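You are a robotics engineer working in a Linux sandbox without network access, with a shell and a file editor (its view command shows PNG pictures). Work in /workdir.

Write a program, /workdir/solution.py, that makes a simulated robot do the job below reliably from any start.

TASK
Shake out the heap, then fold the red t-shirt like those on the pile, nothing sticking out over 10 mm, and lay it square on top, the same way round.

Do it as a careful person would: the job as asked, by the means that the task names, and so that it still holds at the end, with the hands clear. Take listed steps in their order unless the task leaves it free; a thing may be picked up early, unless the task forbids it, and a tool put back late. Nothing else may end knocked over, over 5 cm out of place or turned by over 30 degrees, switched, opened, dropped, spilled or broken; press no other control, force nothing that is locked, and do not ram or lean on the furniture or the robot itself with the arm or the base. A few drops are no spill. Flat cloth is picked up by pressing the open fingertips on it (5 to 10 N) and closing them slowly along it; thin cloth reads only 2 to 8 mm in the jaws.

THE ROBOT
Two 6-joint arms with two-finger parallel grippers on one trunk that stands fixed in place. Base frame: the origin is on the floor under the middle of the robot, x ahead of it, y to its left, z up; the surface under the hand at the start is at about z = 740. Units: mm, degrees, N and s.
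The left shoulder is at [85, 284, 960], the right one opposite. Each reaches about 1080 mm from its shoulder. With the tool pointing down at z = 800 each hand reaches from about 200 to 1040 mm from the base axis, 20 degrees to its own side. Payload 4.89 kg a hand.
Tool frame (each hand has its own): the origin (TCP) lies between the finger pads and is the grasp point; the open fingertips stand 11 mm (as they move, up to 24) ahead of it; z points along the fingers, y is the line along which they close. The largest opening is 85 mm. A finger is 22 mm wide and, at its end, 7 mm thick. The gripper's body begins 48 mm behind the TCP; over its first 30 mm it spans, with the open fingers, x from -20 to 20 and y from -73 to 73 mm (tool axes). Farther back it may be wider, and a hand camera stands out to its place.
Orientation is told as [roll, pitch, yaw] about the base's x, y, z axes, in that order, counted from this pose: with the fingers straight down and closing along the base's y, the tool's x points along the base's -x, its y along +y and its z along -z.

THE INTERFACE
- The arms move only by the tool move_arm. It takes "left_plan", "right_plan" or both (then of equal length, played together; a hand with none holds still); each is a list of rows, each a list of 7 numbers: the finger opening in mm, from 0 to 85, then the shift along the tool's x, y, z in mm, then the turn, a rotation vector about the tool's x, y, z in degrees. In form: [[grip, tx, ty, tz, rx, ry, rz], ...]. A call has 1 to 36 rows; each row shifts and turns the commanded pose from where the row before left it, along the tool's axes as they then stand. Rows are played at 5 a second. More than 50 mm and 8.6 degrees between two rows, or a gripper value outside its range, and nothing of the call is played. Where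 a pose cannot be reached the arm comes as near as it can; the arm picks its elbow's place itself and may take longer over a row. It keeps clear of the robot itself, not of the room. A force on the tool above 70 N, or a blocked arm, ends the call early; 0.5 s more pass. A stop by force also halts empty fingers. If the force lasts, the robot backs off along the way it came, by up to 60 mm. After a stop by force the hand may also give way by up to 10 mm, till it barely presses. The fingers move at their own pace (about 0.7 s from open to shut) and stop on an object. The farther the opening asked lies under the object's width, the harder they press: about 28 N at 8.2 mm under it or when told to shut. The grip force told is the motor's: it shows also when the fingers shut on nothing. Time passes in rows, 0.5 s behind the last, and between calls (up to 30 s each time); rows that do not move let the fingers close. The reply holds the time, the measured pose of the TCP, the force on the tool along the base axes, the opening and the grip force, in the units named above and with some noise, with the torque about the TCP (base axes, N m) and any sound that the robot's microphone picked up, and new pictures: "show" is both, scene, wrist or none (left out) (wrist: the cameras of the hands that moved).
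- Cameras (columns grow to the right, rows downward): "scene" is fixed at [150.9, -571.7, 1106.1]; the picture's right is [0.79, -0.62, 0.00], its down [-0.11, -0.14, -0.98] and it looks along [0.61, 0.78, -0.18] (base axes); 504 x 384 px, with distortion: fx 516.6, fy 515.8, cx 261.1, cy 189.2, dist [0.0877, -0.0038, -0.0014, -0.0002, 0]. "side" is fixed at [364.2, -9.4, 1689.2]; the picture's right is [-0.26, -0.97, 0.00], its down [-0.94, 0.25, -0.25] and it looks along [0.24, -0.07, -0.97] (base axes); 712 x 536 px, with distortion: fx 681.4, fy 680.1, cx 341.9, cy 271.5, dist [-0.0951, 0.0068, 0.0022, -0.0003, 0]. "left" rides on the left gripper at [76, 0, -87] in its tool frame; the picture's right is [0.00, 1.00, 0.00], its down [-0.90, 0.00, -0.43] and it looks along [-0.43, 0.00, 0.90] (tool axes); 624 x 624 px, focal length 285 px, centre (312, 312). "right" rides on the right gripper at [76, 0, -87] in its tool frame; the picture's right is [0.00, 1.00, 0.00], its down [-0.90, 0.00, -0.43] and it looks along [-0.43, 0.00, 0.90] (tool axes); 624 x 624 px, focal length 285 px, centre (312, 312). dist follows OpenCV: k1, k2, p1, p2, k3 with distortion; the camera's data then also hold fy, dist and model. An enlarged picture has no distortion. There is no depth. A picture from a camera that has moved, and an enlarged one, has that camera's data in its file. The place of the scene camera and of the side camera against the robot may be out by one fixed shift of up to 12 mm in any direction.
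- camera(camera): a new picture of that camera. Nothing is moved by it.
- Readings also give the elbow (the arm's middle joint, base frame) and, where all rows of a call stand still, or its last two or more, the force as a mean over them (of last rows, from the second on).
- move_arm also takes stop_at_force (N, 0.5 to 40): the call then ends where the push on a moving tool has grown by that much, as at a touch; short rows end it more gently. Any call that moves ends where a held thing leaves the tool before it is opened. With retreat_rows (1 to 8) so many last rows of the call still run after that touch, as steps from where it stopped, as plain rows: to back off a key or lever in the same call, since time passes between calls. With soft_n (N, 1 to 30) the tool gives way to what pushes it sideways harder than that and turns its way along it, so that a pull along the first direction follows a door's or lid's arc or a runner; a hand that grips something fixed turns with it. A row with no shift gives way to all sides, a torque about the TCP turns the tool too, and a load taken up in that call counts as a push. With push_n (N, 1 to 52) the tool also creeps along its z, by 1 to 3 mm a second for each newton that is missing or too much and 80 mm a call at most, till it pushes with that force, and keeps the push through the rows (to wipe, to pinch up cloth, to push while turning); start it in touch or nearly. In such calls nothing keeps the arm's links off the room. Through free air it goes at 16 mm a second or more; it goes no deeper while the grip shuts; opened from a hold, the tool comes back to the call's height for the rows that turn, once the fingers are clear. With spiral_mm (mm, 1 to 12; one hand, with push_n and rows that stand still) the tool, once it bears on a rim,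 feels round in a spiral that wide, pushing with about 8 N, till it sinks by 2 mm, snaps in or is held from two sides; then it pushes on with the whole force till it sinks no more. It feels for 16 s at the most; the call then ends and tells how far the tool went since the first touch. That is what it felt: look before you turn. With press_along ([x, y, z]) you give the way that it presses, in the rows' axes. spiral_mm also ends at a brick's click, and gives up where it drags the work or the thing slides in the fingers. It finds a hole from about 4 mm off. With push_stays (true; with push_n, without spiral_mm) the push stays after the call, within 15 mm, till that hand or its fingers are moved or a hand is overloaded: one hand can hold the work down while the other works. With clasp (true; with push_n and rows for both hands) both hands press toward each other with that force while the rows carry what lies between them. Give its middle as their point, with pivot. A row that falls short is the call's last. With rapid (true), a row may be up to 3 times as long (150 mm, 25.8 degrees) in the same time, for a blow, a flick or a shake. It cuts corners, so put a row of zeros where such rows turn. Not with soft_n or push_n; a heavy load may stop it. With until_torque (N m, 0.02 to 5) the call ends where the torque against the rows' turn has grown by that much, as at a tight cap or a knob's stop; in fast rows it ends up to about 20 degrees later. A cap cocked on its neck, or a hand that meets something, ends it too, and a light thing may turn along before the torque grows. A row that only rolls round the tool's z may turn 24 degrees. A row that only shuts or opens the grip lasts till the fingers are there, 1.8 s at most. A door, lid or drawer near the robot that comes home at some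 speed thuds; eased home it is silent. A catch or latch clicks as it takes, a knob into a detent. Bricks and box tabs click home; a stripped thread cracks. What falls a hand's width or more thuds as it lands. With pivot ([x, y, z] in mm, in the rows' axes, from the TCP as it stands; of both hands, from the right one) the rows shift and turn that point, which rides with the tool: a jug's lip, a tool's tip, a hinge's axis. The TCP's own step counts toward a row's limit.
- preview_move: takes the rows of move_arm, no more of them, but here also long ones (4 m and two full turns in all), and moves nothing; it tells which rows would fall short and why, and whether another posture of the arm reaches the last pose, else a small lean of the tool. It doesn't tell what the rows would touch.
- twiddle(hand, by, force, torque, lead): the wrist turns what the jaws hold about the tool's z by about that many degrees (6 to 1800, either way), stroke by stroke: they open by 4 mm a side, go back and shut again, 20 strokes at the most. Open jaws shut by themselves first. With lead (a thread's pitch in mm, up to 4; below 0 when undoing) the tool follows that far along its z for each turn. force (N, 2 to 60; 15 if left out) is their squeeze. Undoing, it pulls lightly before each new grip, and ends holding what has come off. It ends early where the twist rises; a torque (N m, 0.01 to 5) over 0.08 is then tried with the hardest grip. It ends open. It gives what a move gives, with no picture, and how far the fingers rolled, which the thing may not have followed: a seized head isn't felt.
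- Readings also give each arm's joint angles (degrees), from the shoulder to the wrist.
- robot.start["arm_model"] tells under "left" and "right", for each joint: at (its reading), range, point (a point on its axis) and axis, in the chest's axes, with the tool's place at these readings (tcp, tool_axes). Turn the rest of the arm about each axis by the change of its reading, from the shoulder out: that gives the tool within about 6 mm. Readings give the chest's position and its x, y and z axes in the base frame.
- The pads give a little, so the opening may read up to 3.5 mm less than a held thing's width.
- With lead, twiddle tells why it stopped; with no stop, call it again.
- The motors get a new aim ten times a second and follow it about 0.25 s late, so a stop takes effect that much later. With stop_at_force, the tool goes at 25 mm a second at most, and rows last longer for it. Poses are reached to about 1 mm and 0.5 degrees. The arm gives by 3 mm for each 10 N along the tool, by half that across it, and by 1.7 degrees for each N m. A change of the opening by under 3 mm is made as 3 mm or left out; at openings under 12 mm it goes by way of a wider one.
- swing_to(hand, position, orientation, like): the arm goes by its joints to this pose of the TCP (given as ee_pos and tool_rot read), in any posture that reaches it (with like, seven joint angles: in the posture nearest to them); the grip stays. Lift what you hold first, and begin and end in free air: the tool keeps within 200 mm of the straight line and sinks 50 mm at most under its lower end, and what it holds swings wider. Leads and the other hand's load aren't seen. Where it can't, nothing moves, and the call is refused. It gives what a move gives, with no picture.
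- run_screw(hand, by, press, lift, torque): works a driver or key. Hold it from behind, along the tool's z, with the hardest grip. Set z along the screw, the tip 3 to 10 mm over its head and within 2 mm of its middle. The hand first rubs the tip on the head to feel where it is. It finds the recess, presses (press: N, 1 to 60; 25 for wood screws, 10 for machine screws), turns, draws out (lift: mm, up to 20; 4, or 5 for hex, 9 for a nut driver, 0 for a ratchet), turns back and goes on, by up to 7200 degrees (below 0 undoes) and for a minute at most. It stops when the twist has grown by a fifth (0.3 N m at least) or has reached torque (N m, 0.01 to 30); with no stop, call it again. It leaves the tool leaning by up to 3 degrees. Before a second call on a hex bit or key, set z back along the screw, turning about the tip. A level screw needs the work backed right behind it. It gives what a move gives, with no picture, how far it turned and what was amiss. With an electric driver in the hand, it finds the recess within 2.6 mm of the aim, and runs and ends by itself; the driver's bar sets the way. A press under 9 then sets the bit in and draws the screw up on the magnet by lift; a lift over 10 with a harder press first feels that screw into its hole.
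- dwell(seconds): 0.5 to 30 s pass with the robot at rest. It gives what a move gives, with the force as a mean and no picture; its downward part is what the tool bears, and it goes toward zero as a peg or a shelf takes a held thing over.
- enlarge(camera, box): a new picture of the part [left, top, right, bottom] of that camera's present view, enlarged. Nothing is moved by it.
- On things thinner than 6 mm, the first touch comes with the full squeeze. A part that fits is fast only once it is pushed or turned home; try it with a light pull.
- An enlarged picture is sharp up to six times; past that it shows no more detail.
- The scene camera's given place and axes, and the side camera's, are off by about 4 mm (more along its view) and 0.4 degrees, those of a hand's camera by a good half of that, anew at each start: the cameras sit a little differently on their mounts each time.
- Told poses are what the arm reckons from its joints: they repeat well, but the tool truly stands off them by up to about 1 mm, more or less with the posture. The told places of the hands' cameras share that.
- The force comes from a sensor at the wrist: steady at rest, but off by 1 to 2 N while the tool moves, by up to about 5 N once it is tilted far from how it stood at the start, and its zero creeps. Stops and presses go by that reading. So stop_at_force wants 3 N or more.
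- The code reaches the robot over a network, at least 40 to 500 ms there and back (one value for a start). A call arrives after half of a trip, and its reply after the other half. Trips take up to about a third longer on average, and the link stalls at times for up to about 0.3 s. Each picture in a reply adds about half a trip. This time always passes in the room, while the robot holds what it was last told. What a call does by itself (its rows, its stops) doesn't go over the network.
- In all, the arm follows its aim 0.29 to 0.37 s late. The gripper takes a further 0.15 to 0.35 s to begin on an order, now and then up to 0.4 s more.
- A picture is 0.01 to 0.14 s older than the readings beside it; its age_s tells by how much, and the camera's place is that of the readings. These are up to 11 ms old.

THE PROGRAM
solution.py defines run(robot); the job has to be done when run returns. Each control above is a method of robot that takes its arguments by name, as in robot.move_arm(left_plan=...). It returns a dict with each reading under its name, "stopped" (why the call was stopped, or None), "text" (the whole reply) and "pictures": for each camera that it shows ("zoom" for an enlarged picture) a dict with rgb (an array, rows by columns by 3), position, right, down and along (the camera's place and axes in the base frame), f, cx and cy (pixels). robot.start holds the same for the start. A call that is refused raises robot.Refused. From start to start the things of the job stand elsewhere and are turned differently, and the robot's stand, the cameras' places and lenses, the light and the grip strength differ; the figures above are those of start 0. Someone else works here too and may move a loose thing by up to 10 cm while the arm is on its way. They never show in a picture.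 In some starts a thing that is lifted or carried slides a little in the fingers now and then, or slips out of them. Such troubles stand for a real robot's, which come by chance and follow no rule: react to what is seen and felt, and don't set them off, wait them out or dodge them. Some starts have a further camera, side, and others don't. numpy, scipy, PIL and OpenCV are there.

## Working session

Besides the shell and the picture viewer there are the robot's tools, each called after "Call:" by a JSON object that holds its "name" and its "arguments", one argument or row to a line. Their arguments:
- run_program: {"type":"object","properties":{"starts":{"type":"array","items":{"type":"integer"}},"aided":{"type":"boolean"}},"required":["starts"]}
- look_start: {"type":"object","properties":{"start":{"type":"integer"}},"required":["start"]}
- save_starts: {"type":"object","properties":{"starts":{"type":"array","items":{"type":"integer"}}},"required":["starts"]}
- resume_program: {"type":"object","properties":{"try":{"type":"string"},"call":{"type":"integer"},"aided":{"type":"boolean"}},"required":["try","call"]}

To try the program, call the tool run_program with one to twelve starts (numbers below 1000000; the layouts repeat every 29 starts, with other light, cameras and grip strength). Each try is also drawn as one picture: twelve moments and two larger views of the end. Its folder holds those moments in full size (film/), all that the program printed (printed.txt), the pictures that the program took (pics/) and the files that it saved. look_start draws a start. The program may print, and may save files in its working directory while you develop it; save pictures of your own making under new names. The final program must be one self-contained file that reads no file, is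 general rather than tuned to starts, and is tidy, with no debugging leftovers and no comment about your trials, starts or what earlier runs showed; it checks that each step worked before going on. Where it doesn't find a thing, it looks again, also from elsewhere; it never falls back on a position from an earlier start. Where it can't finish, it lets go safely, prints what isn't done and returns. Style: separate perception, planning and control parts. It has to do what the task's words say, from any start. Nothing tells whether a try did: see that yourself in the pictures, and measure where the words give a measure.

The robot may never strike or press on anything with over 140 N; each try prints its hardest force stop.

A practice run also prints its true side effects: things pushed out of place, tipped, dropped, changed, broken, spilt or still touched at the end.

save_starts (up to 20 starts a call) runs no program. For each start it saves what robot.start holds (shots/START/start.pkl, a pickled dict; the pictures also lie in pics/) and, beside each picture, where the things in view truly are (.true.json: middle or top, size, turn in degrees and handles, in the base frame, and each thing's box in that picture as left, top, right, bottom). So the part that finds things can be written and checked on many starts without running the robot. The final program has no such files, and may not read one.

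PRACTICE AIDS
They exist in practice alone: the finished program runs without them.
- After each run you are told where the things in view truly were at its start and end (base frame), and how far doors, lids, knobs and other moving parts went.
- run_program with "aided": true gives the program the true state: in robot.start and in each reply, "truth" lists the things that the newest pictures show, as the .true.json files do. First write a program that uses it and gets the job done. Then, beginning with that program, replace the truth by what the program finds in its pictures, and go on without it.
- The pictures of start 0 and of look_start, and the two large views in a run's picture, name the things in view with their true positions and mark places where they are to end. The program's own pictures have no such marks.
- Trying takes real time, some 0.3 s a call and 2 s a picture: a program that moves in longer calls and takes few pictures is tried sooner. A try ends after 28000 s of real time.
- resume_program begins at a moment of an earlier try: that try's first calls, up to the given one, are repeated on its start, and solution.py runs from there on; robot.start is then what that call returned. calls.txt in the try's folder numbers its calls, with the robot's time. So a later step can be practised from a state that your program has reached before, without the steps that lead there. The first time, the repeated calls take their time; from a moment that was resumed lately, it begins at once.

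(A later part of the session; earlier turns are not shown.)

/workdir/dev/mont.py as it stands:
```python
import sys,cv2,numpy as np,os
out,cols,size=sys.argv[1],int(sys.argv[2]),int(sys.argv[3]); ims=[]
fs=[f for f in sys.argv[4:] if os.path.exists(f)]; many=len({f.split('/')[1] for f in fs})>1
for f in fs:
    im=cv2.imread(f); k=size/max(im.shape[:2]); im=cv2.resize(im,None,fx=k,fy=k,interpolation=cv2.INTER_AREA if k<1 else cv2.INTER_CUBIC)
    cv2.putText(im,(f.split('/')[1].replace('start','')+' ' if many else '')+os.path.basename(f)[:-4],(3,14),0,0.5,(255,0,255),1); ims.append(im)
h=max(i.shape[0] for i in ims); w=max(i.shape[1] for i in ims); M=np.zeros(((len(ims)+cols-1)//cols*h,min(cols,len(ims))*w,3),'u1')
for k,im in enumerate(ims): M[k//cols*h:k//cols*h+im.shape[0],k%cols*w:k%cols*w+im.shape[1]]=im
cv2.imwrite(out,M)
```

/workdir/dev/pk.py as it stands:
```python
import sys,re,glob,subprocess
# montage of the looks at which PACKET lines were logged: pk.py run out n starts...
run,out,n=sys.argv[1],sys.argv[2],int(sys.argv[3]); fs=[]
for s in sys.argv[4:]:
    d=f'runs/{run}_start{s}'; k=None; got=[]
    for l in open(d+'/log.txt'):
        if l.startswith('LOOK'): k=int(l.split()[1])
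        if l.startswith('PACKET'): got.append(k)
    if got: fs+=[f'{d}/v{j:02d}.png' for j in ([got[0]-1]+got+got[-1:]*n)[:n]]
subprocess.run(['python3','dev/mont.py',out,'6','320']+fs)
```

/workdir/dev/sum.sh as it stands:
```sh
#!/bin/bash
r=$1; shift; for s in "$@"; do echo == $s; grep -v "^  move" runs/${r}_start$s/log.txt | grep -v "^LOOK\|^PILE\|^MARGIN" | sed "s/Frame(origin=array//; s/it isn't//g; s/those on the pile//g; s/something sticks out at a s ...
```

```bash
cd /workdir; bash dev/sum.sh 026 60 63 64 65 72 73 74 77 83 84 70 68 | grep -v "^WIDTH" | sed "s/onpile.*turn -\?1[0-9][0-9].*//"; python3 dev/pk.py 026 dev/a.png 3 60 63 64 65 72 73 74 77 83 84 70 68
```

```text
== 60
  TRUE {'centre': [677.0, -40.0, 763.0], 'corners': [[596.0, -126.0, 744.0], [756.0, -123.0, 764.0], [793.0, -38.0, 753.0], [609.0, 60.0, 745.0]], 'own_corners': [[595.0, -82.0, 742.0], [678
  TRUE {'centre': [677.0, -40.0, 763.0], 'corners': [[596.0, -126.0, 744.0], [756.0, -123.0, 764.0], [793.0, -38.0, 753.0], [609.0, 60.0, 745.0]], 'own_corners': [[595.0, -82.0, 742.0], [678
  TRUE {'centre': [677.0, -40.0, 763.0], 'corners': [[596.0, -126.0, 744.0], [756.0, -123.0, 764.0], [793.0, -38.0, 753.0], [609.0, 60.0, 745.0]], 'own_corners': [[595.0, -82.0, 742.0], [678
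  TRUE {'centre': [677.0, -40.0, 763.0], 'corners': [[596.0, -126.0, 744.0], [756.0, -123.0, 764.0], [793.0, -38.0, 753.0], [609.0, 60.0, 745.0]], 'own_corners': [[595.0, -82.0, 742.0], [678
  TRUE {'centre': [677.0, -40.0, 763.0], 'corners': [[596.0, -126.0, 744.0], [756.0, -123.0, 764.0], [793.0, -38.0, 753.0], [609.0, 60.0, 745.0]], 'own_corners': [[595.0, -82.0, 742.0], [678
single   TRUE {'centre': [677.0, -40.0, 763.0], 'corners': [[596.0, -126.0, 744.0], [756.0, -123.0, 764.0], [793.0, -38.0, 753.0], [609.0, 60.0, 745.0]], 'own_corners': [[595.0, -82.0, 742.0
  TRUE {'centre': [676.0, -40.0, 762.0], 'corners': [[596.0, -126.0, 744.0], [754.0, -123.0, 765.0], [793.0, -38.0, 753.0], [610.0, 59.0, 745.0]], 'own_corners': [[595.0, -82.0, 742.0], [678
  TRUE {'centre': [676.0, -40.0, 762.0], 'corners': [[596.0, -126.0, 744.0], [754.0, -122.0, 765.0], [793.0, -38.0, 753.0], [609.0, 59.0, 745.0]], 'own_corners': [[595.0, -82.0, 742.0], [677
  TRUE {'centre': [669.0, -35.0, 762.0], 'corners': [[599.0, 62.0, 746.0], [597.0, -137.0, 756.0], [750.0, -116.0, 770.0], [774.0, -18.0, 742.0]], 'own_corners': [[590.0, -83.0, 742.0], [674
  TRUE {'centre': [595.0, 84.0, 993.0], 'corners': [[545.0, 146.0, 971.0], [548.0, 32.0, 909.0], [637.0, 36.0, 826.0], [668.0, 146.0, 880.0]], 'own_corners': [[545.0, 146.0, 971.0], [625.0, 
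  TRUE {'centre': [571.0, 76.0, 994.0], 'corners': [[486.0, 47.0, 943.0], [574.0, 15.0, 820.0], [634.0, 121.0, 879.0], [543.0, 134.0, 968.0]], 'own_corners': [[543.0, 134.0, 968.0], [569.0, 
  TRUE {'centre': [597.0, 69.0, 754.0], 'corners': [[395.0, 69.0, 748.0], [443.0, 21.0, 754.0], [801.0, 67.0, 767.0], [814.0, 131.0, 752.0]], 'own_corners': [[546.0, 122.0, 779.0], [452.0, 4
  TRUE {'centre': [596.0, 69.0, 754.0], 'corners': [[395.0, 69.0, 747.0], [503.0, -15.0, 760.0], [802.0, 61.0, 752.0], [813.0, 138.0, 742.0]], 'own_corners': [[545.0, 122.0, 778.0], [451.0, 
  TRUE {'centre': [596.0, 69.0, 754.0], 'corners': [[395.0, 69.0, 747.0], [503.0, -15.0, 760.0], [802.0, 61.0, 752.0], [813.0, 138.0, 742.0]], 'own_corners': [[545.0, 122.0, 778.0], [451.0, 
ends   TRUE {'centre': [596.0, 69.0, 754.0], 'corners': [[395.0, 69.0, 747.0], [503.0, -15.0, 760.0], [802.0, 61.0, 752.0], [813.0, 138.0, 742.0]], 'own_corners': [[545.0, 122.0, 778.0], [45
  TRUE {'centre': [596.0, 69.0, 754.0], 'corners': [[395.0, 69.0, 748.0], [503.0, -15.0, 760.0], [802.0, 60.0, 750.0], [813.0, 138.0, 742.0]], 'own_corners': [[545.0, 122.0, 778.0], [451.0, 
  TRUE {'centre': [596.0, 69.0, 754.0], 'corners': [[395.0, 70.0, 747.0], [503.0, -15.0, 761.0], [802.0, 59.0, 749.0], [813.0, 138.0, 742.0]], 'own_corners': [[545.0, 122.0, 778.0], [451.0, 
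  TRUE {'centre': [598.0, 71.0, 753.0], 'corners': [[392.0, 83.0, 743.0], [440.0, 31.0, 753.0], [805.0, 64.0, 756.0], [814.0, 135.0, 744.0]], 'own_corners': [[554.0, 128.0, 774.0], [451.0, 4
  TRUE {'centre': [490.0, -40.0, 1027.0], 'corners': [[420.0, -143.0, 922.0], [531.0, -134.0, 1167.0], [523.0, 129.0, 952.0], [471.0, 134.0, 948.0]], 'own_corners': [[481.0, -84.0, 804.0], [
  TRUE {'centre': [502.0, -38.0, 1027.0], 'corners': [[468.0, 132.0, 940.0], [463.0, -140.0, 1196.0], [531.0, -156.0, 966.0], [519.0, 132.0, 953.0]], 'own_corners': [[552.0, -84.0, 810.0], [
  TRUE {'centre': [455.0, 7.0, 748.0], 'corners': [[348.0, -168.0, 757.0], [610.0, -144.0, 742.0], [641.0, 146.0, 743.0], [349.0, 211.0, 751.0]], 'own_corners': [[641.0, 146.0, 743.0], [610.
  TRUE {'centre': [456.0, 7.0, 747.0], 'corners': [[357.0, -182.0, 754.0], [610.0, -144.0, 742.0], [641.0, 146.0, 743.0], [350.0, 212.0, 749.0]], 'own_corners': [[641.0, 146.0, 743.0], [610.
  TRUE {'centre': [456.0, 7.0, 747.0], 'corners': [[357.0, -182.0, 754.0], [610.0, -144.0, 742.0], [641.0, 146.0, 743.0], [351.0, 212.0, 749.0]], 'own_corners': [[641.0, 146.0, 743.0], [610.
hem   TRUE {'centre': [456.0, 7.0, 747.0], 'corners': [[357.0, -182.0, 754.0], [610.0, -144.0, 742.0], [641.0, 146.0, 743.0], [351.0, 212.0, 749.0]], 'own_corners': [[641.0, 146.0, 743.0], [
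  TRUE {'centre': [456.0, 7.0, 747.0], 'corners': [[357.0, -182.0, 754.0], [608.0, -147.0, 742.0], [641.0, 146.0, 742.0], [350.0, 212.0, 749.0]], 'own_corners': [[641.0, 146.0, 742.0], [608.
  TRUE {'centre': [456.0, 7.0, 747.0], 'corners': [[357.0, -182.0, 754.0], [608.0, -148.0, 743.0], [641.0, 146.0, 742.0], [351.0, 212.0, 749.0]], 'own_corners': [[641.0, 146.0, 742.0], [608.
  TRUE {'centre': [469.0, 8.0, 747.0], 'corners': [[368.0, -178.0, 753.0], [607.0, -145.0, 746.0], [634.0, 143.0, 747.0], [364.0, 218.0, 754.0]], 'own_corners': [[634.0, 143.0, 747.0], [607.
  TRUE {'centre': [535.0, -18.0, 966.0], 'corners': [[415.0, 87.0, 855.0], [564.0, -167.0, 842.0], [637.0, -163.0, 846.0], [443.0, 141.0, 866.0]], 'own_corners': [[497.0, 121.0, 1161.0], [59
  TRUE {'centre': [543.0, -13.0, 965.0], 'corners': [[436.0, 104.0, 848.0], [567.0, -161.0, 841.0], [639.0, -162.0, 846.0], [481.0, 144.0, 860.0]], 'own_corners': [[497.0, 121.0, 1161.0], [5
  TRUE {'centre': [543.0, -13.0, 745.0], 'corners': [[371.0, 101.0, 754.0], [479.0, -204.0, 762.0], [769.0, -88.0, 759.0], [672.0, 185.0, 760.0]], 'own_corners': [[672.0, 185.0, 760.0], [769
  TRUE {'centre': [542.0, -13.0, 744.0], 'corners': [[371.0, 101.0, 753.0], [479.0, -204.0, 762.0], [776.0, -86.0, 752.0], [682.0, 190.0, 745.0]], 'own_corners': [[682.0, 190.0, 745.0], [776
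  TRUE {'centre': [542.0, -13.0, 744.0], 'corners': [[371.0, 101.0, 753.0], [479.0, -204.0, 762.0], [776.0, -86.0, 752.0], [682.0, 190.0, 745.0]], 'own_corners': [[682.0, 190.0, 745.0], [776
  TRUE {'centre': [542.0, -13.0, 744.0], 'corners': [[371.0, 101.0, 753.0], [479.0, -204.0, 762.0], [776.0, -86.0, 752.0], [682.0, 190.0, 745.0]], 'own_corners': [[682.0, 190.0, 745.0], [776
  TRUE {'centre': [542.0, -13.0, 744.0], 'corners': [[373.0, 102.0, 747.0], [479.0, -204.0, 762.0], [776.0, -86.0, 752.0], [682.0, 190.0, 744.0]], 'own_corners': [[682.0, 190.0, 744.0], [776
  TRUE {'centre': [542.0, -13.0, 744.0], 'corners': [[374.0, 100.0, 748.0], [479.0, -204.0, 762.0], [776.0, -86.0, 752.0], [681.0, 189.0, 746.0]], 'own_corners': [[681.0, 189.0, 746.0], [776
  TRUE {'centre': [542.0, -6.0, 744.0], 'corners': [[369.0, 106.0, 745.0], [483.0, -199.0, 763.0], [777.0, -76.0, 751.0], [689.0, 183.0, 743.0]], 'own_corners': [[681.0, 180.0, 747.0], [777.
  TRUE {'centre': [551.0, -30.0, 747.0], 'corners': [[365.0, 14.0, 745.0], [483.0, -199.0, 763.0], [777.0, -76.0, 751.0], [708.0, 125.0, 745.0]], 'own_corners': [[719.0, 66.0, 757.0], [777.0
  TRUE {'centre': [550.0, -30.0, 747.0], 'corners': [[365.0, 14.0, 745.0], [483.0, -199.0, 763.0], [777.0, -76.0, 751.0], [708.0, 126.0, 742.0]], 'own_corners': [[724.0, 64.0, 751.0], [777.0
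  TRUE {'centre': [550.0, -30.0, 747.0], 'corners': [[365.0, 14.0, 745.0], [483.0, -199.0, 763.0], [777.0, -76.0, 751.0], [708.0, 126.0, 742.0]], 'own_corners': [[724.0, 64.0, 751.0], [777.0
  TRUE {'centre': [550.0, -30.0, 747.0], 'corners': [[365.0, 14.0, 745.0], [483.0, -199.0, 763.0], [777.0, -76.0, 751.0], [708.0, 126.0, 742.0]], 'own_corners': [[724.0, 64.0, 751.0], [777.0
  TRUE {'centre': [550.0, -30.0, 746.0], 'corners': [[365.0, 14.0, 745.0], [479.0, -200.0, 745.0], [777.0, -77.0, 750.0], [708.0, 126.0, 742.0]], 'own_corners': [[724.0, 64.0, 751.0], [777.0
  TRUE {'centre': [550.0, -30.0, 746.0], 'corners': [[365.0, 14.0, 745.0], [479.0, -201.0, 743.0], [778.0, -79.0, 744.0], [708.0, 126.0, 742.0]], 'own_corners': [[724.0, 64.0, 752.0], [778.0
  TRUE {'centre': [556.0, -37.0, 746.0], 'corners': [[371.0, 13.0, 745.0], [482.0, -210.0, 743.0], [779.0, -73.0, 751.0], [717.0, 116.0, 743.0]], 'own_corners': [[732.0, 54.0, 751.0], [775.0
  TRUE {'centre': [549.0, -15.0, 748.0], 'corners': [[371.0, 13.0, 745.0], [417.0, -149.0, 746.0], [762.0, -23.0, 744.0], [716.0, 118.0, 742.0]], 'own_corners': [[732.0, 56.0, 751.0], [736.0
  TRUE {'centre': [548.0, -15.0, 748.0], 'corners': [[371.0, 13.0, 745.0], [417.0, -149.0, 746.0], [762.0, -20.0, 745.0], [713.0, 122.0, 753.0]], 'own_corners': [[731.0, 61.0, 750.0], [735.0
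  TRUE {'centre': [548.0, -15.0, 748.0], 'corners': [[371.0, 13.0, 745.0], [417.0, -149.0, 746.0], [762.0, -20.0, 745.0], [713.0, 122.0, 753.0]], 'own_corners': [[731.0, 61.0, 750.0], [735.0
  TRUE {'centre': [548.0, -15.0, 748.0], 'corners': [[371.0, 13.0, 745.0], [417.0, -149.0, 746.0], [762.0, -20.0, 745.0], [713.0, 122.0, 753.0]], 'own_corners': [[731.0, 61.0, 750.0], [735.0
  TRUE {'centre': [548.0, -15.0, 748.0], 'corners': [[371.0, 13.0, 745.0], [417.0, -149.0, 746.0], [763.0, -21.0, 742.0], [710.0, 122.0, 753.0]], 'own_corners': [[731.0, 61.0, 751.0], [734.0
  TRUE {'centre': [548.0, -15.0, 748.0], 'corners': [[371.0, 13.0, 745.0], [417.0, -149.0, 746.0], [763.0, -21.0, 742.0], [712.0, 121.0, 744.0]], 'own_corners': [[731.0, 61.0, 751.0], [734.0
  TRUE {'centre': [560.0, -9.0, 748.0], 'corners': [[383.0, 18.0, 745.0], [429.0, -143.0, 746.0], [764.0, -20.0, 742.0], [721.0, 121.0, 747.0]], 'own_corners': [[736.0, 64.0, 760.0], [745.0,
  TRUE {'centre': [477.0, -36.0, 754.0], 'corners': [[376.0, 15.0, 743.0], [425.0, -145.0, 745.0], [584.0, -86.0, 758.0], [530.0, 72.0, 750.0]], 'own_corners': [[386.0, -56.0, 761.0], [400.0
  TRUE {'centre': [478.0, -35.0, 754.0], 'corners': [[362.0, 11.0, 755.0], [424.0, -145.0, 744.0], [585.0, -86.0, 757.0], [531.0, 72.0, 747.0]], 'own_corners': [[386.0, -49.0, 745.0], [402.0
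  TRUE {'centre': [478.0, -35.0, 754.0], 'corners': [[362.0, 11.0, 754.0], [424.0, -145.0, 744.0], [585.0, -86.0, 757.0], [531.0, 72.0, 747.0]], 'own_corners': [[386.0, -49.0, 745.0], [402.0
PACKET [471. -39.] ang 200.4 L 195 W 177 fill 0.91 out 2.5 lead 9.8 [] 
  TRUE {'centre': [478.0, -35.0, 754.0], 'corners': [[362.0, 11.0, 754.0], [424.0, -145.0, 744.0], [585.0, -86.0, 757.0], [531.0, 72.0, 747.0]], 'own_corners': [[386.0, -49.0, 745.0], [402.0
  TRUE {'centre': [478.0, -35.0, 754.0], 'corners': [[362.0, 11.0, 754.0], [424.0, -145.0, 744.0], [585.0, -86.0, 757.0], [531.0, 72.0, 747.0]], 'own_corners': [[386.0, -49.0, 745.0], [402.0
  TRUE {'centre': [479.0, -35.0, 752.0], 'corners': [[363.0, 11.0, 756.0], [425.0, -145.0, 745.0], [585.0, -87.0, 754.0], [532.0, 72.0, 743.0]], 'own_corners': [[386.0, -48.0, 745.0], [402.0
  TRUE {'centre': [479.0, -35.0, 752.0], 'corners': [[364.0, 11.0, 756.0], [425.0, -145.0, 745.0], [584.0, -87.0, 751.0], [532.0, 72.0, 744.0]], 'own_corners': [[387.0, -48.0, 745.0], [403.0
  TRUE {'centre': [479.0, -35.0, 752.0], 'corners': [[364.0, 11.0, 757.0], [425.0, -145.0, 745.0], [584.0, -87.0, 750.0], [532.0, 72.0, 744.0]], 'own_corners': [[387.0, -48.0, 745.0], [403.0
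  TRUE {'centre': [489.0, -32.0, 752.0], 'corners': [[377.0, 12.0, 763.0], [436.0, -144.0, 747.0], [586.0, -88.0, 744.0], [526.0, 71.0, 750.0]], 'own_corners': [[398.0, -44.0, 745.0], [416.0
  TRUE {'centre': [781.0, -253.0, 796.0], 'corners': [[673.0, -292.0, 794.0], [841.0, -368.0, 794.0], [900.0, -213.0, 803.0], [749.0, -143.0, 807.0]], 'own_corners': [[873.0, -251.0, 796.0],
  TRUE {'centre': [782.0, -253.0, 795.0], 'corners': [[669.0, -288.0, 791.0], [842.0, -368.0, 791.0], [901.0, -212.0, 801.0], [735.0, -150.0, 798.0]], 'own_corners': [[875.0, -250.0, 795.0],
  TRUE {'centre': [782.0, -253.0, 795.0], 'corners': [[669.0, -288.0, 791.0], [842.0, -368.0, 791.0], [901.0, -212.0, 801.0], [735.0, -150.0, 798.0]], 'own_corners': [[875.0, -250.0, 795.0],
PACKET [ 789. -262.] ang -25.0 L 210 W 193 fill 0.84 out 10.4 lead 10.4 [" square", 'out'] onpile [-106.  -96.] [106.  98.] turn 2.0 []
  TRUE {'centre': [782.0, -253.0, 795.0], 'corners': [[669.0, -288.0, 791.0], [842.0, -368.0, 791.0], [901.0, -212.0, 801.0], [735.0, -150.0, 798.0]], 'own_corners': [[875.0, -250.0, 795.0],
PRINT Not done:  square; out.
== 63
  TRUE {'centre': [682.0, -199.0, 763.0], 'corners': [[585.0, -277.0, 754.0], [739.0, -298.0, 764.0], [787.0, -206.0, 743.0], [640.0, -86.0, 745.0]], 'own_corners': [[593.0, -220.0, 742.0], 
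  TRUE {'centre': [682.0, -199.0, 763.0], 'corners': [[585.0, -277.0, 754.0], [739.0, -298.0, 764.0], [787.0, -206.0, 743.0], [640.0, -86.0, 745.0]], 'own_corners': [[593.0, -220.0, 742.0], 
  TRUE {'centre': [682.0, -199.0, 763.0], 'corners': [[585.0, -277.0, 754.0], [739.0, -298.0, 764.0], [787.0, -206.0, 743.0], [640.0, -86.0, 745.0]], 'own_corners': [[593.0, -220.0, 742.0], 
  TRUE {'centre': [682.0, -199.0, 763.0], 'corners': [[585.0, -277.0, 754.0], [739.0, -298.0, 764.0], [787.0, -206.0, 743.0], [640.0, -86.0, 745.0]], 'own_corners': [[593.0, -220.0, 742.0], 
  TRUE {'centre': [682.0, -199.0, 763.0], 'corners': [[585.0, -277.0, 754.0], [739.0, -298.0, 764.0], [787.0, -206.0, 743.0], [640.0, -86.0, 745.0]], 'own_corners': [[593.0, -220.0, 742.0], 
single   TRUE {'centre': [682.0, -199.0, 763.0], 'corners': [[585.0, -277.0, 754.0], [739.0, -298.0, 764.0], [787.0, -206.0, 743.0], [640.0, -86.0, 745.0]], 'own_corners': [[593.0, -220.0, 7
  TRUE {'centre': [681.0, -198.0, 762.0], 'corners': [[585.0, -277.0, 755.0], [737.0, -297.0, 765.0], [788.0, -206.0, 742.0], [641.0, -87.0, 745.0]], 'own_corners': [[593.0, -220.0, 742.0], 
  TRUE {'centre': [681.0, -198.0, 762.0], 'corners': [[585.0, -277.0, 755.0], [737.0, -297.0, 765.0], [788.0, -206.0, 742.0], [641.0, -87.0, 745.0]], 'own_corners': [[592.0, -220.0, 742.0], 
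  TRUE {'centre': [676.0, -191.0, 762.0], 'corners': [[581.0, -274.0, 757.0], [735.0, -291.0, 771.0], [698.0, -107.0, 770.0], [631.0, -83.0, 745.0]], 'own_corners': [[588.0, -220.0, 742.0], 
  TRUE {'centre': [586.0, -213.0, 995.0], 'corners': [[523.0, -268.0, 918.0], [597.0, -283.0, 823.0], [657.0, -174.0, 873.0], [551.0, -147.0, 970.0]], 'own_corners': [[551.0, -147.0, 970.0],
  TRUE {'centre': [586.0, -212.0, 995.0], 'corners': [[500.0, -240.0, 938.0], [607.0, -274.0, 812.0], [663.0, -170.0, 874.0], [530.0, -147.0, 972.0]], 'own_corners': [[530.0, -147.0, 972.0],
  TRUE {'centre': [601.0, -221.0, 755.0], 'corners': [[399.0, -207.0, 748.0], [441.0, -259.0, 755.0], [799.0, -224.0, 769.0], [815.0, -162.0, 750.0]], 'own_corners': [[547.0, -156.0, 777.0],
  TRUE {'centre': [601.0, -221.0, 754.0], 'corners': [[399.0, -207.0, 748.0], [441.0, -259.0, 755.0], [800.0, -228.0, 762.0], [814.0, -153.0, 748.0]], 'own_corners': [[546.0, -156.0, 776.0],
  TRUE {'centre': [601.0, -221.0, 754.0], 'corners': [[399.0, -207.0, 748.0], [441.0, -259.0, 755.0], [800.0, -228.0, 762.0], [814.0, -153.0, 748.0]], 'own_corners': [[546.0, -156.0, 776.0],
ends   TRUE {'centre': [601.0, -221.0, 754.0], 'corners': [[399.0, -207.0, 748.0], [441.0, -259.0, 755.0], [800.0, -228.0, 762.0], [814.0, -153.0, 748.0]], 'own_corners': [[546.0, -156.0, 77
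< truncated lines 85-706 >
...4.0, 741.0], [744.0, -173.0, 743.0], [742.0, 18.0, 751.0]], 'own_corners': [[734.0, -47.0, 754.0], [733.
  TRUE {'centre': [542.0, -62.0, 748.0], 'corners': [[381.0, 19.0, 750.0], [377.0, -144.0, 743.0], [743.0, -125.0, 753.0], [742.0, 20.0, 751.0]], 'own_corners': [[735.0, -44.0, 754.0], [732.
  TRUE {'centre': [541.0, -62.0, 748.0], 'corners': [[381.0, 20.0, 750.0], [377.0, -145.0, 743.0], [743.0, -131.0, 750.0], [742.0, 20.0, 751.0]], 'own_corners': [[734.0, -44.0, 754.0], [735.
  TRUE {'centre': [541.0, -62.0, 748.0], 'corners': [[381.0, 20.0, 750.0], [377.0, -145.0, 743.0], [743.0, -131.0, 750.0], [742.0, 20.0, 751.0]], 'own_corners': [[734.0, -44.0, 754.0], [735.
  TRUE {'centre': [541.0, -62.0, 748.0], 'corners': [[381.0, 20.0, 750.0], [377.0, -145.0, 743.0], [743.0, -131.0, 750.0], [742.0, 20.0, 751.0]], 'own_corners': [[734.0, -44.0, 754.0], [735.
  TRUE {'centre': [541.0, -62.0, 748.0], 'corners': [[381.0, 20.0, 750.0], [377.0, -145.0, 743.0], [743.0, -132.0, 748.0], [742.0, 22.0, 744.0]], 'own_corners': [[736.0, -46.0, 752.0], [735.
  TRUE {'centre': [542.0, -62.0, 748.0], 'corners': [[381.0, 20.0, 750.0], [377.0, -145.0, 743.0], [742.0, -132.0, 747.0], [741.0, 21.0, 741.0]], 'own_corners': [[737.0, -46.0, 752.0], [735.
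  TRUE {'centre': [553.0, -64.0, 748.0], 'corners': [[391.0, 15.0, 750.0], [390.0, -148.0, 743.0], [740.0, -133.0, 742.0], [748.0, 19.0, 742.0]], 'own_corners': [[742.0, -47.0, 757.0], [744.
  TRUE {'centre': [465.0, -64.0, 754.0], 'corners': [[382.0, 16.0, 742.0], [387.0, -150.0, 742.0], [554.0, -138.0, 752.0], [547.0, 20.0, 746.0]], 'own_corners': [[369.0, -50.0, 751.0], [375.
  TRUE {'centre': [466.0, -64.0, 754.0], 'corners': [[368.0, 11.0, 753.0], [387.0, -150.0, 743.0], [555.0, -138.0, 751.0], [547.0, 20.0, 744.0]], 'own_corners': [[374.0, -50.0, 744.0], [375.
  TRUE {'centre': [466.0, -64.0, 754.0], 'corners': [[368.0, 11.0, 753.0], [387.0, -150.0, 743.0], [555.0, -138.0, 751.0], [547.0, 20.0, 744.0]], 'own_corners': [[374.0, -50.0, 744.0], [375.
PACKET [457. -66.] ang 182.7 L 196 W 177 fill 0.90 out 2.5 lead 9.5 [] 
  TRUE {'centre': [466.0, -64.0, 754.0], 'corners': [[368.0, 11.0, 753.0], [387.0, -150.0, 743.0], [555.0, -138.0, 751.0], [547.0, 20.0, 744.0]], 'own_corners': [[374.0, -50.0, 744.0], [375.
  TRUE {'centre': [466.0, -64.0, 754.0], 'corners': [[368.0, 11.0, 753.0], [387.0, -150.0, 743.0], [555.0, -138.0, 751.0], [547.0, 20.0, 744.0]], 'own_corners': [[374.0, -50.0, 744.0], [375.
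PRINT Not done: the shirt isn't laid on the pile: the hands can't get at the shirt there.
== 68
  TRUE {'centre': [609.0, -108.0, 763.0], 'corners': [[489.0, -140.0, 754.0], [619.0, -219.0, 764.0], [703.0, -158.0, 743.0], [618.0, 12.0, 745.0]], 'own_corners': [[520.0, -91.0, 742.0], [5
  TRUE {'centre': [609.0, -108.0, 763.0], 'corners': [[489.0, -140.0, 754.0], [619.0, -219.0, 764.0], [703.0, -158.0, 743.0], [618.0, 12.0, 745.0]], 'own_corners': [[520.0, -91.0, 742.0], [5
  TRUE {'centre': [609.0, -108.0, 763.0], 'corners': [[489.0, -140.0, 754.0], [619.0, -219.0, 764.0], [703.0, -158.0, 743.0], [618.0, 12.0, 745.0]], 'own_corners': [[520.0, -91.0, 742.0], [5
  TRUE {'centre': [609.0, -108.0, 763.0], 'corners': [[489.0, -140.0, 754.0], [619.0, -219.0, 764.0], [703.0, -158.0, 743.0], [618.0, 12.0, 745.0]], 'own_corners': [[520.0, -91.0, 742.0], [5
  TRUE {'centre': [609.0, -108.0, 763.0], 'corners': [[489.0, -140.0, 754.0], [619.0, -219.0, 764.0], [703.0, -158.0, 743.0], [618.0, 12.0, 745.0]], 'own_corners': [[520.0, -91.0, 742.0], [5
single   TRUE {'centre': [609.0, -108.0, 763.0], 'corners': [[489.0, -140.0, 754.0], [619.0, -219.0, 764.0], [703.0, -158.0, 743.0], [618.0, 12.0, 745.0]], 'own_corners': [[520.0, -91.0, 742
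  TRUE {'centre': [609.0, -107.0, 763.0], 'corners': [[493.0, -126.0, 744.0], [619.0, -219.0, 765.0], [703.0, -177.0, 753.0], [618.0, 12.0, 745.0]], 'own_corners': [[520.0, -91.0, 742.0], [5
  TRUE {'centre': [609.0, -107.0, 762.0], 'corners': [[489.0, -140.0, 755.0], [619.0, -219.0, 765.0], [703.0, -158.0, 742.0], [618.0, 12.0, 745.0]], 'own_corners': [[520.0, -91.0, 742.0], [5
  TRUE {'centre': [607.0, -97.0, 762.0], 'corners': [[487.0, -134.0, 757.0], [620.0, -211.0, 773.0], [661.0, -29.0, 770.0], [610.0, 22.0, 746.0]], 'own_corners': [[515.0, -88.0, 742.0], [562
  TRUE {'centre': [590.0, -90.0, 990.0], 'corners': [[526.0, -59.0, 964.0], [557.0, -164.0, 916.0], [634.0, -125.0, 815.0], [640.0, -5.0, 878.0]], 'own_corners': [[526.0, -59.0, 964.0], [626
  TRUE {'centre': [578.0, -96.0, 991.0], 'corners': [[486.0, -108.0, 945.0], [591.0, -160.0, 808.0], [660.0, -60.0, 870.0], [539.0, -33.0, 966.0]], 'own_corners': [[539.0, -33.0, 966.0], [58
  TRUE {'centre': [594.0, -103.0, 753.0], 'corners': [[392.0, -79.0, 742.0], [444.0, -146.0, 751.0], [803.0, -110.0, 762.0], [812.0, -44.0, 751.0]], 'own_corners': [[545.0, -59.0, 781.0], [4
  TRUE {'centre': [593.0, -103.0, 753.0], 'corners': [[392.0, -79.0, 742.0], [444.0, -146.0, 751.0], [800.0, -116.0, 757.0], [810.0, -36.0, 743.0]], 'own_corners': [[544.0, -59.0, 781.0], [4
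  TRUE {'centre': [593.0, -103.0, 753.0], 'corners': [[392.0, -79.0, 742.0], [444.0, -146.0, 751.0], [800.0, -116.0, 757.0], [810.0, -36.0, 743.0]], 'own_corners': [[544.0, -59.0, 781.0], [4
ends   TRUE {'centre': [593.0, -103.0, 753.0], 'corners': [[392.0, -79.0, 742.0], [444.0, -146.0, 751.0], [800.0, -116.0, 757.0], [810.0, -36.0, 743.0]], 'own_corners': [[544.0, -59.0, 781.0
  TRUE {'centre': [593.0, -103.0, 752.0], 'corners': [[392.0, -79.0, 742.0], [444.0, -146.0, 751.0], [800.0, -116.0, 757.0], [810.0, -35.0, 742.0]], 'own_corners': [[544.0, -59.0, 781.0], [4
  TRUE {'centre': [593.0, -103.0, 752.0], 'corners': [[392.0, -79.0, 742.0], [444.0, -146.0, 751.0], [798.0, -118.0, 747.0], [810.0, -35.0, 742.0]], 'own_corners': [[544.0, -59.0, 781.0], [4
  TRUE {'centre': [597.0, -98.0, 753.0], 'corners': [[400.0, -92.0, 750.0], [806.0, -115.0, 748.0], [824.0, -47.0, 742.0], [388.0, -69.0, 742.0]], 'own_corners': [[557.0, -50.0, 780.0], [438
  TRUE {'centre': [494.0, -67.0, 1029.0], 'corners': [[459.0, -181.0, 911.0], [530.0, -167.0, 1168.0], [530.0, 105.0, 952.0], [466.0, 103.0, 940.0]], 'own_corners': [[485.0, -97.0, 805.0], [
  TRUE {'centre': [504.0, -66.0, 1029.0], 'corners': [[449.0, -158.0, 1193.0], [535.0, -166.0, 1164.0], [531.0, 104.0, 953.0], [476.0, 111.0, 948.0]], 'own_corners': [[554.0, -103.0, 811.0],
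  TRUE {'centre': [449.0, -22.0, 749.0], 'corners': [[347.0, 171.0, 753.0], [349.0, -201.0, 756.0], [601.0, -171.0, 742.0], [630.0, 118.0, 743.0]], 'own_corners': [[630.0, 118.0, 743.0], [60
  TRUE {'centre': [449.0, -22.0, 748.0], 'corners': [[352.0, -204.0, 762.0], [601.0, -171.0, 742.0], [629.0, 119.0, 743.0], [351.0, 172.0, 744.0]], 'own_corners': [[629.0, 119.0, 743.0], [60
  TRUE {'centre': [449.0, -22.0, 748.0], 'corners': [[352.0, -204.0, 762.0], [601.0, -171.0, 742.0], [629.0, 119.0, 743.0], [351.0, 172.0, 744.0]], 'own_corners': [[629.0, 119.0, 743.0], [60
hem   TRUE {'centre': [449.0, -22.0, 748.0], 'corners': [[352.0, -204.0, 762.0], [601.0, -171.0, 742.0], [629.0, 119.0, 743.0], [351.0, 172.0, 744.0]], 'own_corners': [[629.0, 119.0, 743.0],
  TRUE {'centre': [449.0, -22.0, 748.0], 'corners': [[352.0, -204.0, 762.0], [600.0, -174.0, 742.0], [630.0, 118.0, 742.0], [351.0, 172.0, 744.0]], 'own_corners': [[630.0, 118.0, 742.0], [60
  TRUE {'centre': [450.0, -22.0, 747.0], 'corners': [[352.0, -204.0, 762.0], [599.0, -175.0, 743.0], [630.0, 118.0, 742.0], [351.0, 172.0, 744.0]], 'own_corners': [[630.0, 118.0, 742.0], [59
  TRUE {'centre': [462.0, -23.0, 747.0], 'corners': [[356.0, 178.0, 747.0], [377.0, -220.0, 761.0], [592.0, -175.0, 740.0], [622.0, 117.0, 746.0]], 'own_corners': [[622.0, 117.0, 746.0], [59
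  TRUE {'centre': [523.0, -22.0, 972.0], 'corners': [[410.0, 104.0, 853.0], [579.0, -186.0, 856.0], [618.0, -142.0, 865.0], [461.0, 138.0, 862.0]], 'own_corners': [[482.0, 124.0, 1161.0], [5
  TRUE {'centre': [525.0, -23.0, 971.0], 'corners': [[424.0, 108.0, 850.0], [553.0, -194.0, 849.0], [609.0, -180.0, 867.0], [468.0, 149.0, 864.0]], 'own_corners': [[482.0, 123.0, 1161.0], [5
  TRUE {'centre': [534.0, -19.0, 745.0], 'corners': [[360.0, 99.0, 761.0], [486.0, -229.0, 748.0], [756.0, -88.0, 761.0], [654.0, 187.0, 759.0]], 'own_corners': [[654.0, 187.0, 759.0], [753.
  TRUE {'centre': [534.0, -19.0, 744.0], 'corners': [[360.0, 99.0, 761.0], [486.0, -229.0, 747.0], [768.0, -84.0, 742.0], [664.0, 190.0, 744.0]], 'own_corners': [[664.0, 190.0, 744.0], [768.
  TRUE {'centre': [534.0, -19.0, 744.0], 'corners': [[360.0, 99.0, 761.0], [486.0, -229.0, 747.0], [768.0, -84.0, 742.0], [664.0, 190.0, 744.0]], 'own_corners': [[664.0, 190.0, 744.0], [768.
  TRUE {'centre': [534.0, -19.0, 744.0], 'corners': [[360.0, 99.0, 761.0], [486.0, -229.0, 747.0], [768.0, -84.0, 742.0], [664.0, 190.0, 744.0]], 'own_corners': [[664.0, 190.0, 744.0], [768.
  TRUE {'centre': [534.0, -19.0, 744.0], 'corners': [[360.0, 102.0, 748.0], [486.0, -229.0, 747.0], [768.0, -84.0, 742.0], [666.0, 191.0, 743.0]], 'own_corners': [[666.0, 191.0, 743.0], [768
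  TRUE {'centre': [534.0, -19.0, 744.0], 'corners': [[362.0, 101.0, 751.0], [486.0, -229.0, 747.0], [768.0, -84.0, 742.0], [666.0, 191.0, 744.0]], 'own_corners': [[666.0, 191.0, 744.0], [768
  TRUE {'centre': [534.0, -12.0, 744.0], 'corners': [[352.0, 84.0, 742.0], [490.0, -224.0, 749.0], [770.0, -71.0, 742.0], [667.0, 186.0, 741.0]], 'own_corners': [[671.0, 179.0, 745.0], [770.
  TRUE {'centre': [543.0, -37.0, 746.0], 'corners': [[356.0, -3.0, 748.0], [490.0, -224.0, 749.0], [770.0, -71.0, 742.0], [697.0, 126.0, 749.0]], 'own_corners': [[711.0, 68.0, 756.0], [770.0
  TRUE {'centre': [544.0, -37.0, 746.0], 'corners': [[356.0, -3.0, 748.0], [490.0, -224.0, 749.0], [770.0, -71.0, 742.0], [698.0, 126.0, 748.0]], 'own_corners': [[712.0, 62.0, 753.0], [770.0
  TRUE {'centre': [544.0, -37.0, 746.0], 'corners': [[356.0, -3.0, 748.0], [490.0, -224.0, 749.0], [770.0, -71.0, 742.0], [698.0, 126.0, 748.0]], 'own_corners': [[712.0, 62.0, 753.0], [770.0
  TRUE {'centre': [544.0, -37.0, 746.0], 'corners': [[356.0, -3.0, 748.0], [490.0, -224.0, 749.0], [770.0, -71.0, 742.0], [698.0, 126.0, 748.0]], 'own_corners': [[712.0, 62.0, 753.0], [770.0
  TRUE {'centre': [543.0, -37.0, 746.0], 'corners': [[356.0, -3.0, 748.0], [480.0, -217.0, 745.0], [770.0, -71.0, 742.0], [698.0, 126.0, 748.0]], 'own_corners': [[712.0, 62.0, 753.0], [770.0
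  TRUE {'centre': [543.0, -37.0, 746.0], 'corners': [[356.0, -3.0, 748.0], [479.0, -217.0, 744.0], [772.0, -71.0, 742.0], [698.0, 126.0, 748.0]], 'own_corners': [[712.0, 62.0, 753.0], [772.0
  TRUE {'centre': [549.0, -45.0, 746.0], 'corners': [[363.0, -7.0, 748.0], [479.0, -222.0, 745.0], [771.0, -69.0, 746.0], [704.0, 117.0, 748.0]], 'own_corners': [[718.0, 53.0, 753.0], [771.0
  TRUE {'centre': [541.0, -23.0, 748.0], 'corners': [[363.0, -7.0, 748.0], [409.0, -154.0, 746.0], [754.0, -15.0, 748.0], [704.0, 118.0, 748.0]], 'own_corners': [[719.0, 54.0, 753.0], [731.0
  TRUE {'centre': [541.0, -23.0, 748.0], 'corners': [[363.0, -7.0, 748.0], [416.0, -158.0, 752.0], [754.0, -14.0, 746.0], [699.0, 122.0, 747.0]], 'own_corners': [[716.0, 59.0, 751.0], [729.0
  TRUE {'centre': [541.0, -23.0, 748.0], 'corners': [[363.0, -7.0, 748.0], [416.0, -158.0, 752.0], [754.0, -14.0, 746.0], [699.0, 122.0, 747.0]], 'own_corners': [[716.0, 59.0, 751.0], [729.0
  TRUE {'centre': [541.0, -23.0, 748.0], 'corners': [[363.0, -7.0, 748.0], [416.0, -158.0, 752.0], [754.0, -14.0, 746.0], [699.0, 122.0, 747.0]], 'own_corners': [[716.0, 59.0, 751.0], [729.0
  TRUE {'centre': [541.0, -23.0, 747.0], 'corners': [[363.0, -7.0, 748.0], [416.0, -158.0, 752.0], [753.0, -11.0, 745.0], [699.0, 122.0, 746.0]], 'own_corners': [[717.0, 59.0, 751.0], [730.0
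  TRUE {'centre': [541.0, -23.0, 747.0], 'corners': [[363.0, -7.0, 748.0], [416.0, -158.0, 752.0], [754.0, -11.0, 745.0], [699.0, 123.0, 745.0]], 'own_corners': [[717.0, 59.0, 751.0], [731.0
  TRUE {'centre': [553.0, -21.0, 748.0], 'corners': [[374.0, -12.0, 748.0], [433.0, -161.0, 752.0], [752.0, -12.0, 740.0], [696.0, 123.0, 746.0]], 'own_corners': [[726.0, 65.0, 759.0], [737.
  TRUE {'centre': [469.0, -51.0, 754.0], 'corners': [[362.0, -11.0, 778.0], [433.0, -165.0, 751.0], [577.0, -90.0, 758.0], [517.0, 51.0, 744.0]], 'own_corners': [[371.0, -71.0, 763.0], [389.
  TRUE {'centre': [469.0, -50.0, 753.0], 'corners': [[347.0, -9.0, 753.0], [433.0, -165.0, 751.0], [578.0, -90.0, 756.0], [517.0, 51.0, 743.0]], 'own_corners': [[371.0, -65.0, 746.0], [387.0
  TRUE {'centre': [469.0, -50.0, 753.0], 'corners': [[346.0, -9.0, 754.0], [433.0, -165.0, 751.0], [578.0, -90.0, 756.0], [517.0, 51.0, 743.0]], 'own_corners': [[371.0, -65.0, 746.0], [387.0
PACKET [463. -52.] ang 204.5 L 192 W 182 fill 0.88 out 6.0 lead 1.5 [] 
  TRUE {'centre': [469.0, -50.0, 753.0], 'corners': [[346.0, -9.0, 754.0], [433.0, -165.0, 751.0], [578.0, -90.0, 756.0], [517.0, 51.0, 743.0]], 'own_corners': [[371.0, -65.0, 746.0], [387.0
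  TRUE {'centre': [469.0, -50.0, 753.0], 'corners': [[346.0, -9.0, 754.0], [433.0, -165.0, 751.0], [578.0, -90.0, 756.0], [517.0, 51.0, 743.0]], 'own_corners': [[371.0, -65.0, 746.0], [387.0
  TRUE {'centre': [469.0, -50.0, 751.0], 'corners': [[347.0, -9.0, 755.0], [433.0, -165.0, 751.0], [578.0, -91.0, 751.0], [515.0, 53.0, 753.0]], 'own_corners': [[371.0, -65.0, 746.0], [388.0
  TRUE {'centre': [469.0, -50.0, 751.0], 'corners': [[347.0, -8.0, 757.0], [433.0, -165.0, 751.0], [578.0, -91.0, 751.0], [517.0, 52.0, 742.0]], 'own_corners': [[371.0, -64.0, 746.0], [388.0
  TRUE {'centre': [469.0, -50.0, 751.0], 'corners': [[347.0, -8.0, 758.0], [433.0, -165.0, 751.0], [577.0, -92.0, 750.0], [517.0, 52.0, 742.0]], 'own_corners': [[371.0, -64.0, 746.0], [388.0
  TRUE {'centre': [480.0, -45.0, 751.0], 'corners': [[360.0, 0.0, 761.0], [444.0, -161.0, 751.0], [582.0, -91.0, 751.0], [508.0, 51.0, 746.0]], 'own_corners': [[383.0, -56.0, 746.0], [400.0,
  TRUE {'centre': [704.0, -301.0, 794.0], 'corners': [[632.0, -221.0, 790.0], [635.0, -388.0, 804.0], [795.0, -387.0, 783.0], [793.0, -224.0, 795.0]], 'own_corners': [[784.0, -260.0, 788.0],
  TRUE {'centre': [704.0, -301.0, 794.0], 'corners': [[615.0, -229.0, 800.0], [621.0, -383.0, 798.0], [796.0, -387.0, 783.0], [793.0, -223.0, 794.0]], 'own_corners': [[784.0, -259.0, 787.0],
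  TRUE {'centre': [704.0, -301.0, 794.0], 'corners': [[615.0, -229.0, 800.0], [621.0, -383.0, 798.0], [796.0, -387.0, 783.0], [793.0, -223.0, 794.0]], 'own_corners': [[784.0, -259.0, 787.0],
PACKET [ 709. -299.] ang 2.6 L 194 W 185 fill 0.89 out 4.6 lead 5.5 [] onpile [-98. -93.] [97. 92.] turn 0.4 []
  TRUE {'centre': [704.0, -301.0, 794.0], 'corners': [[615.0, -229.0, 800.0], [621.0, -383.0, 798.0], [796.0, -387.0, 783.0], [793.0, -223.0, 794.0]], 'own_corners': [[784.0, -259.0, 787.0],
PRINT The shirt lies folded on the pile.
```

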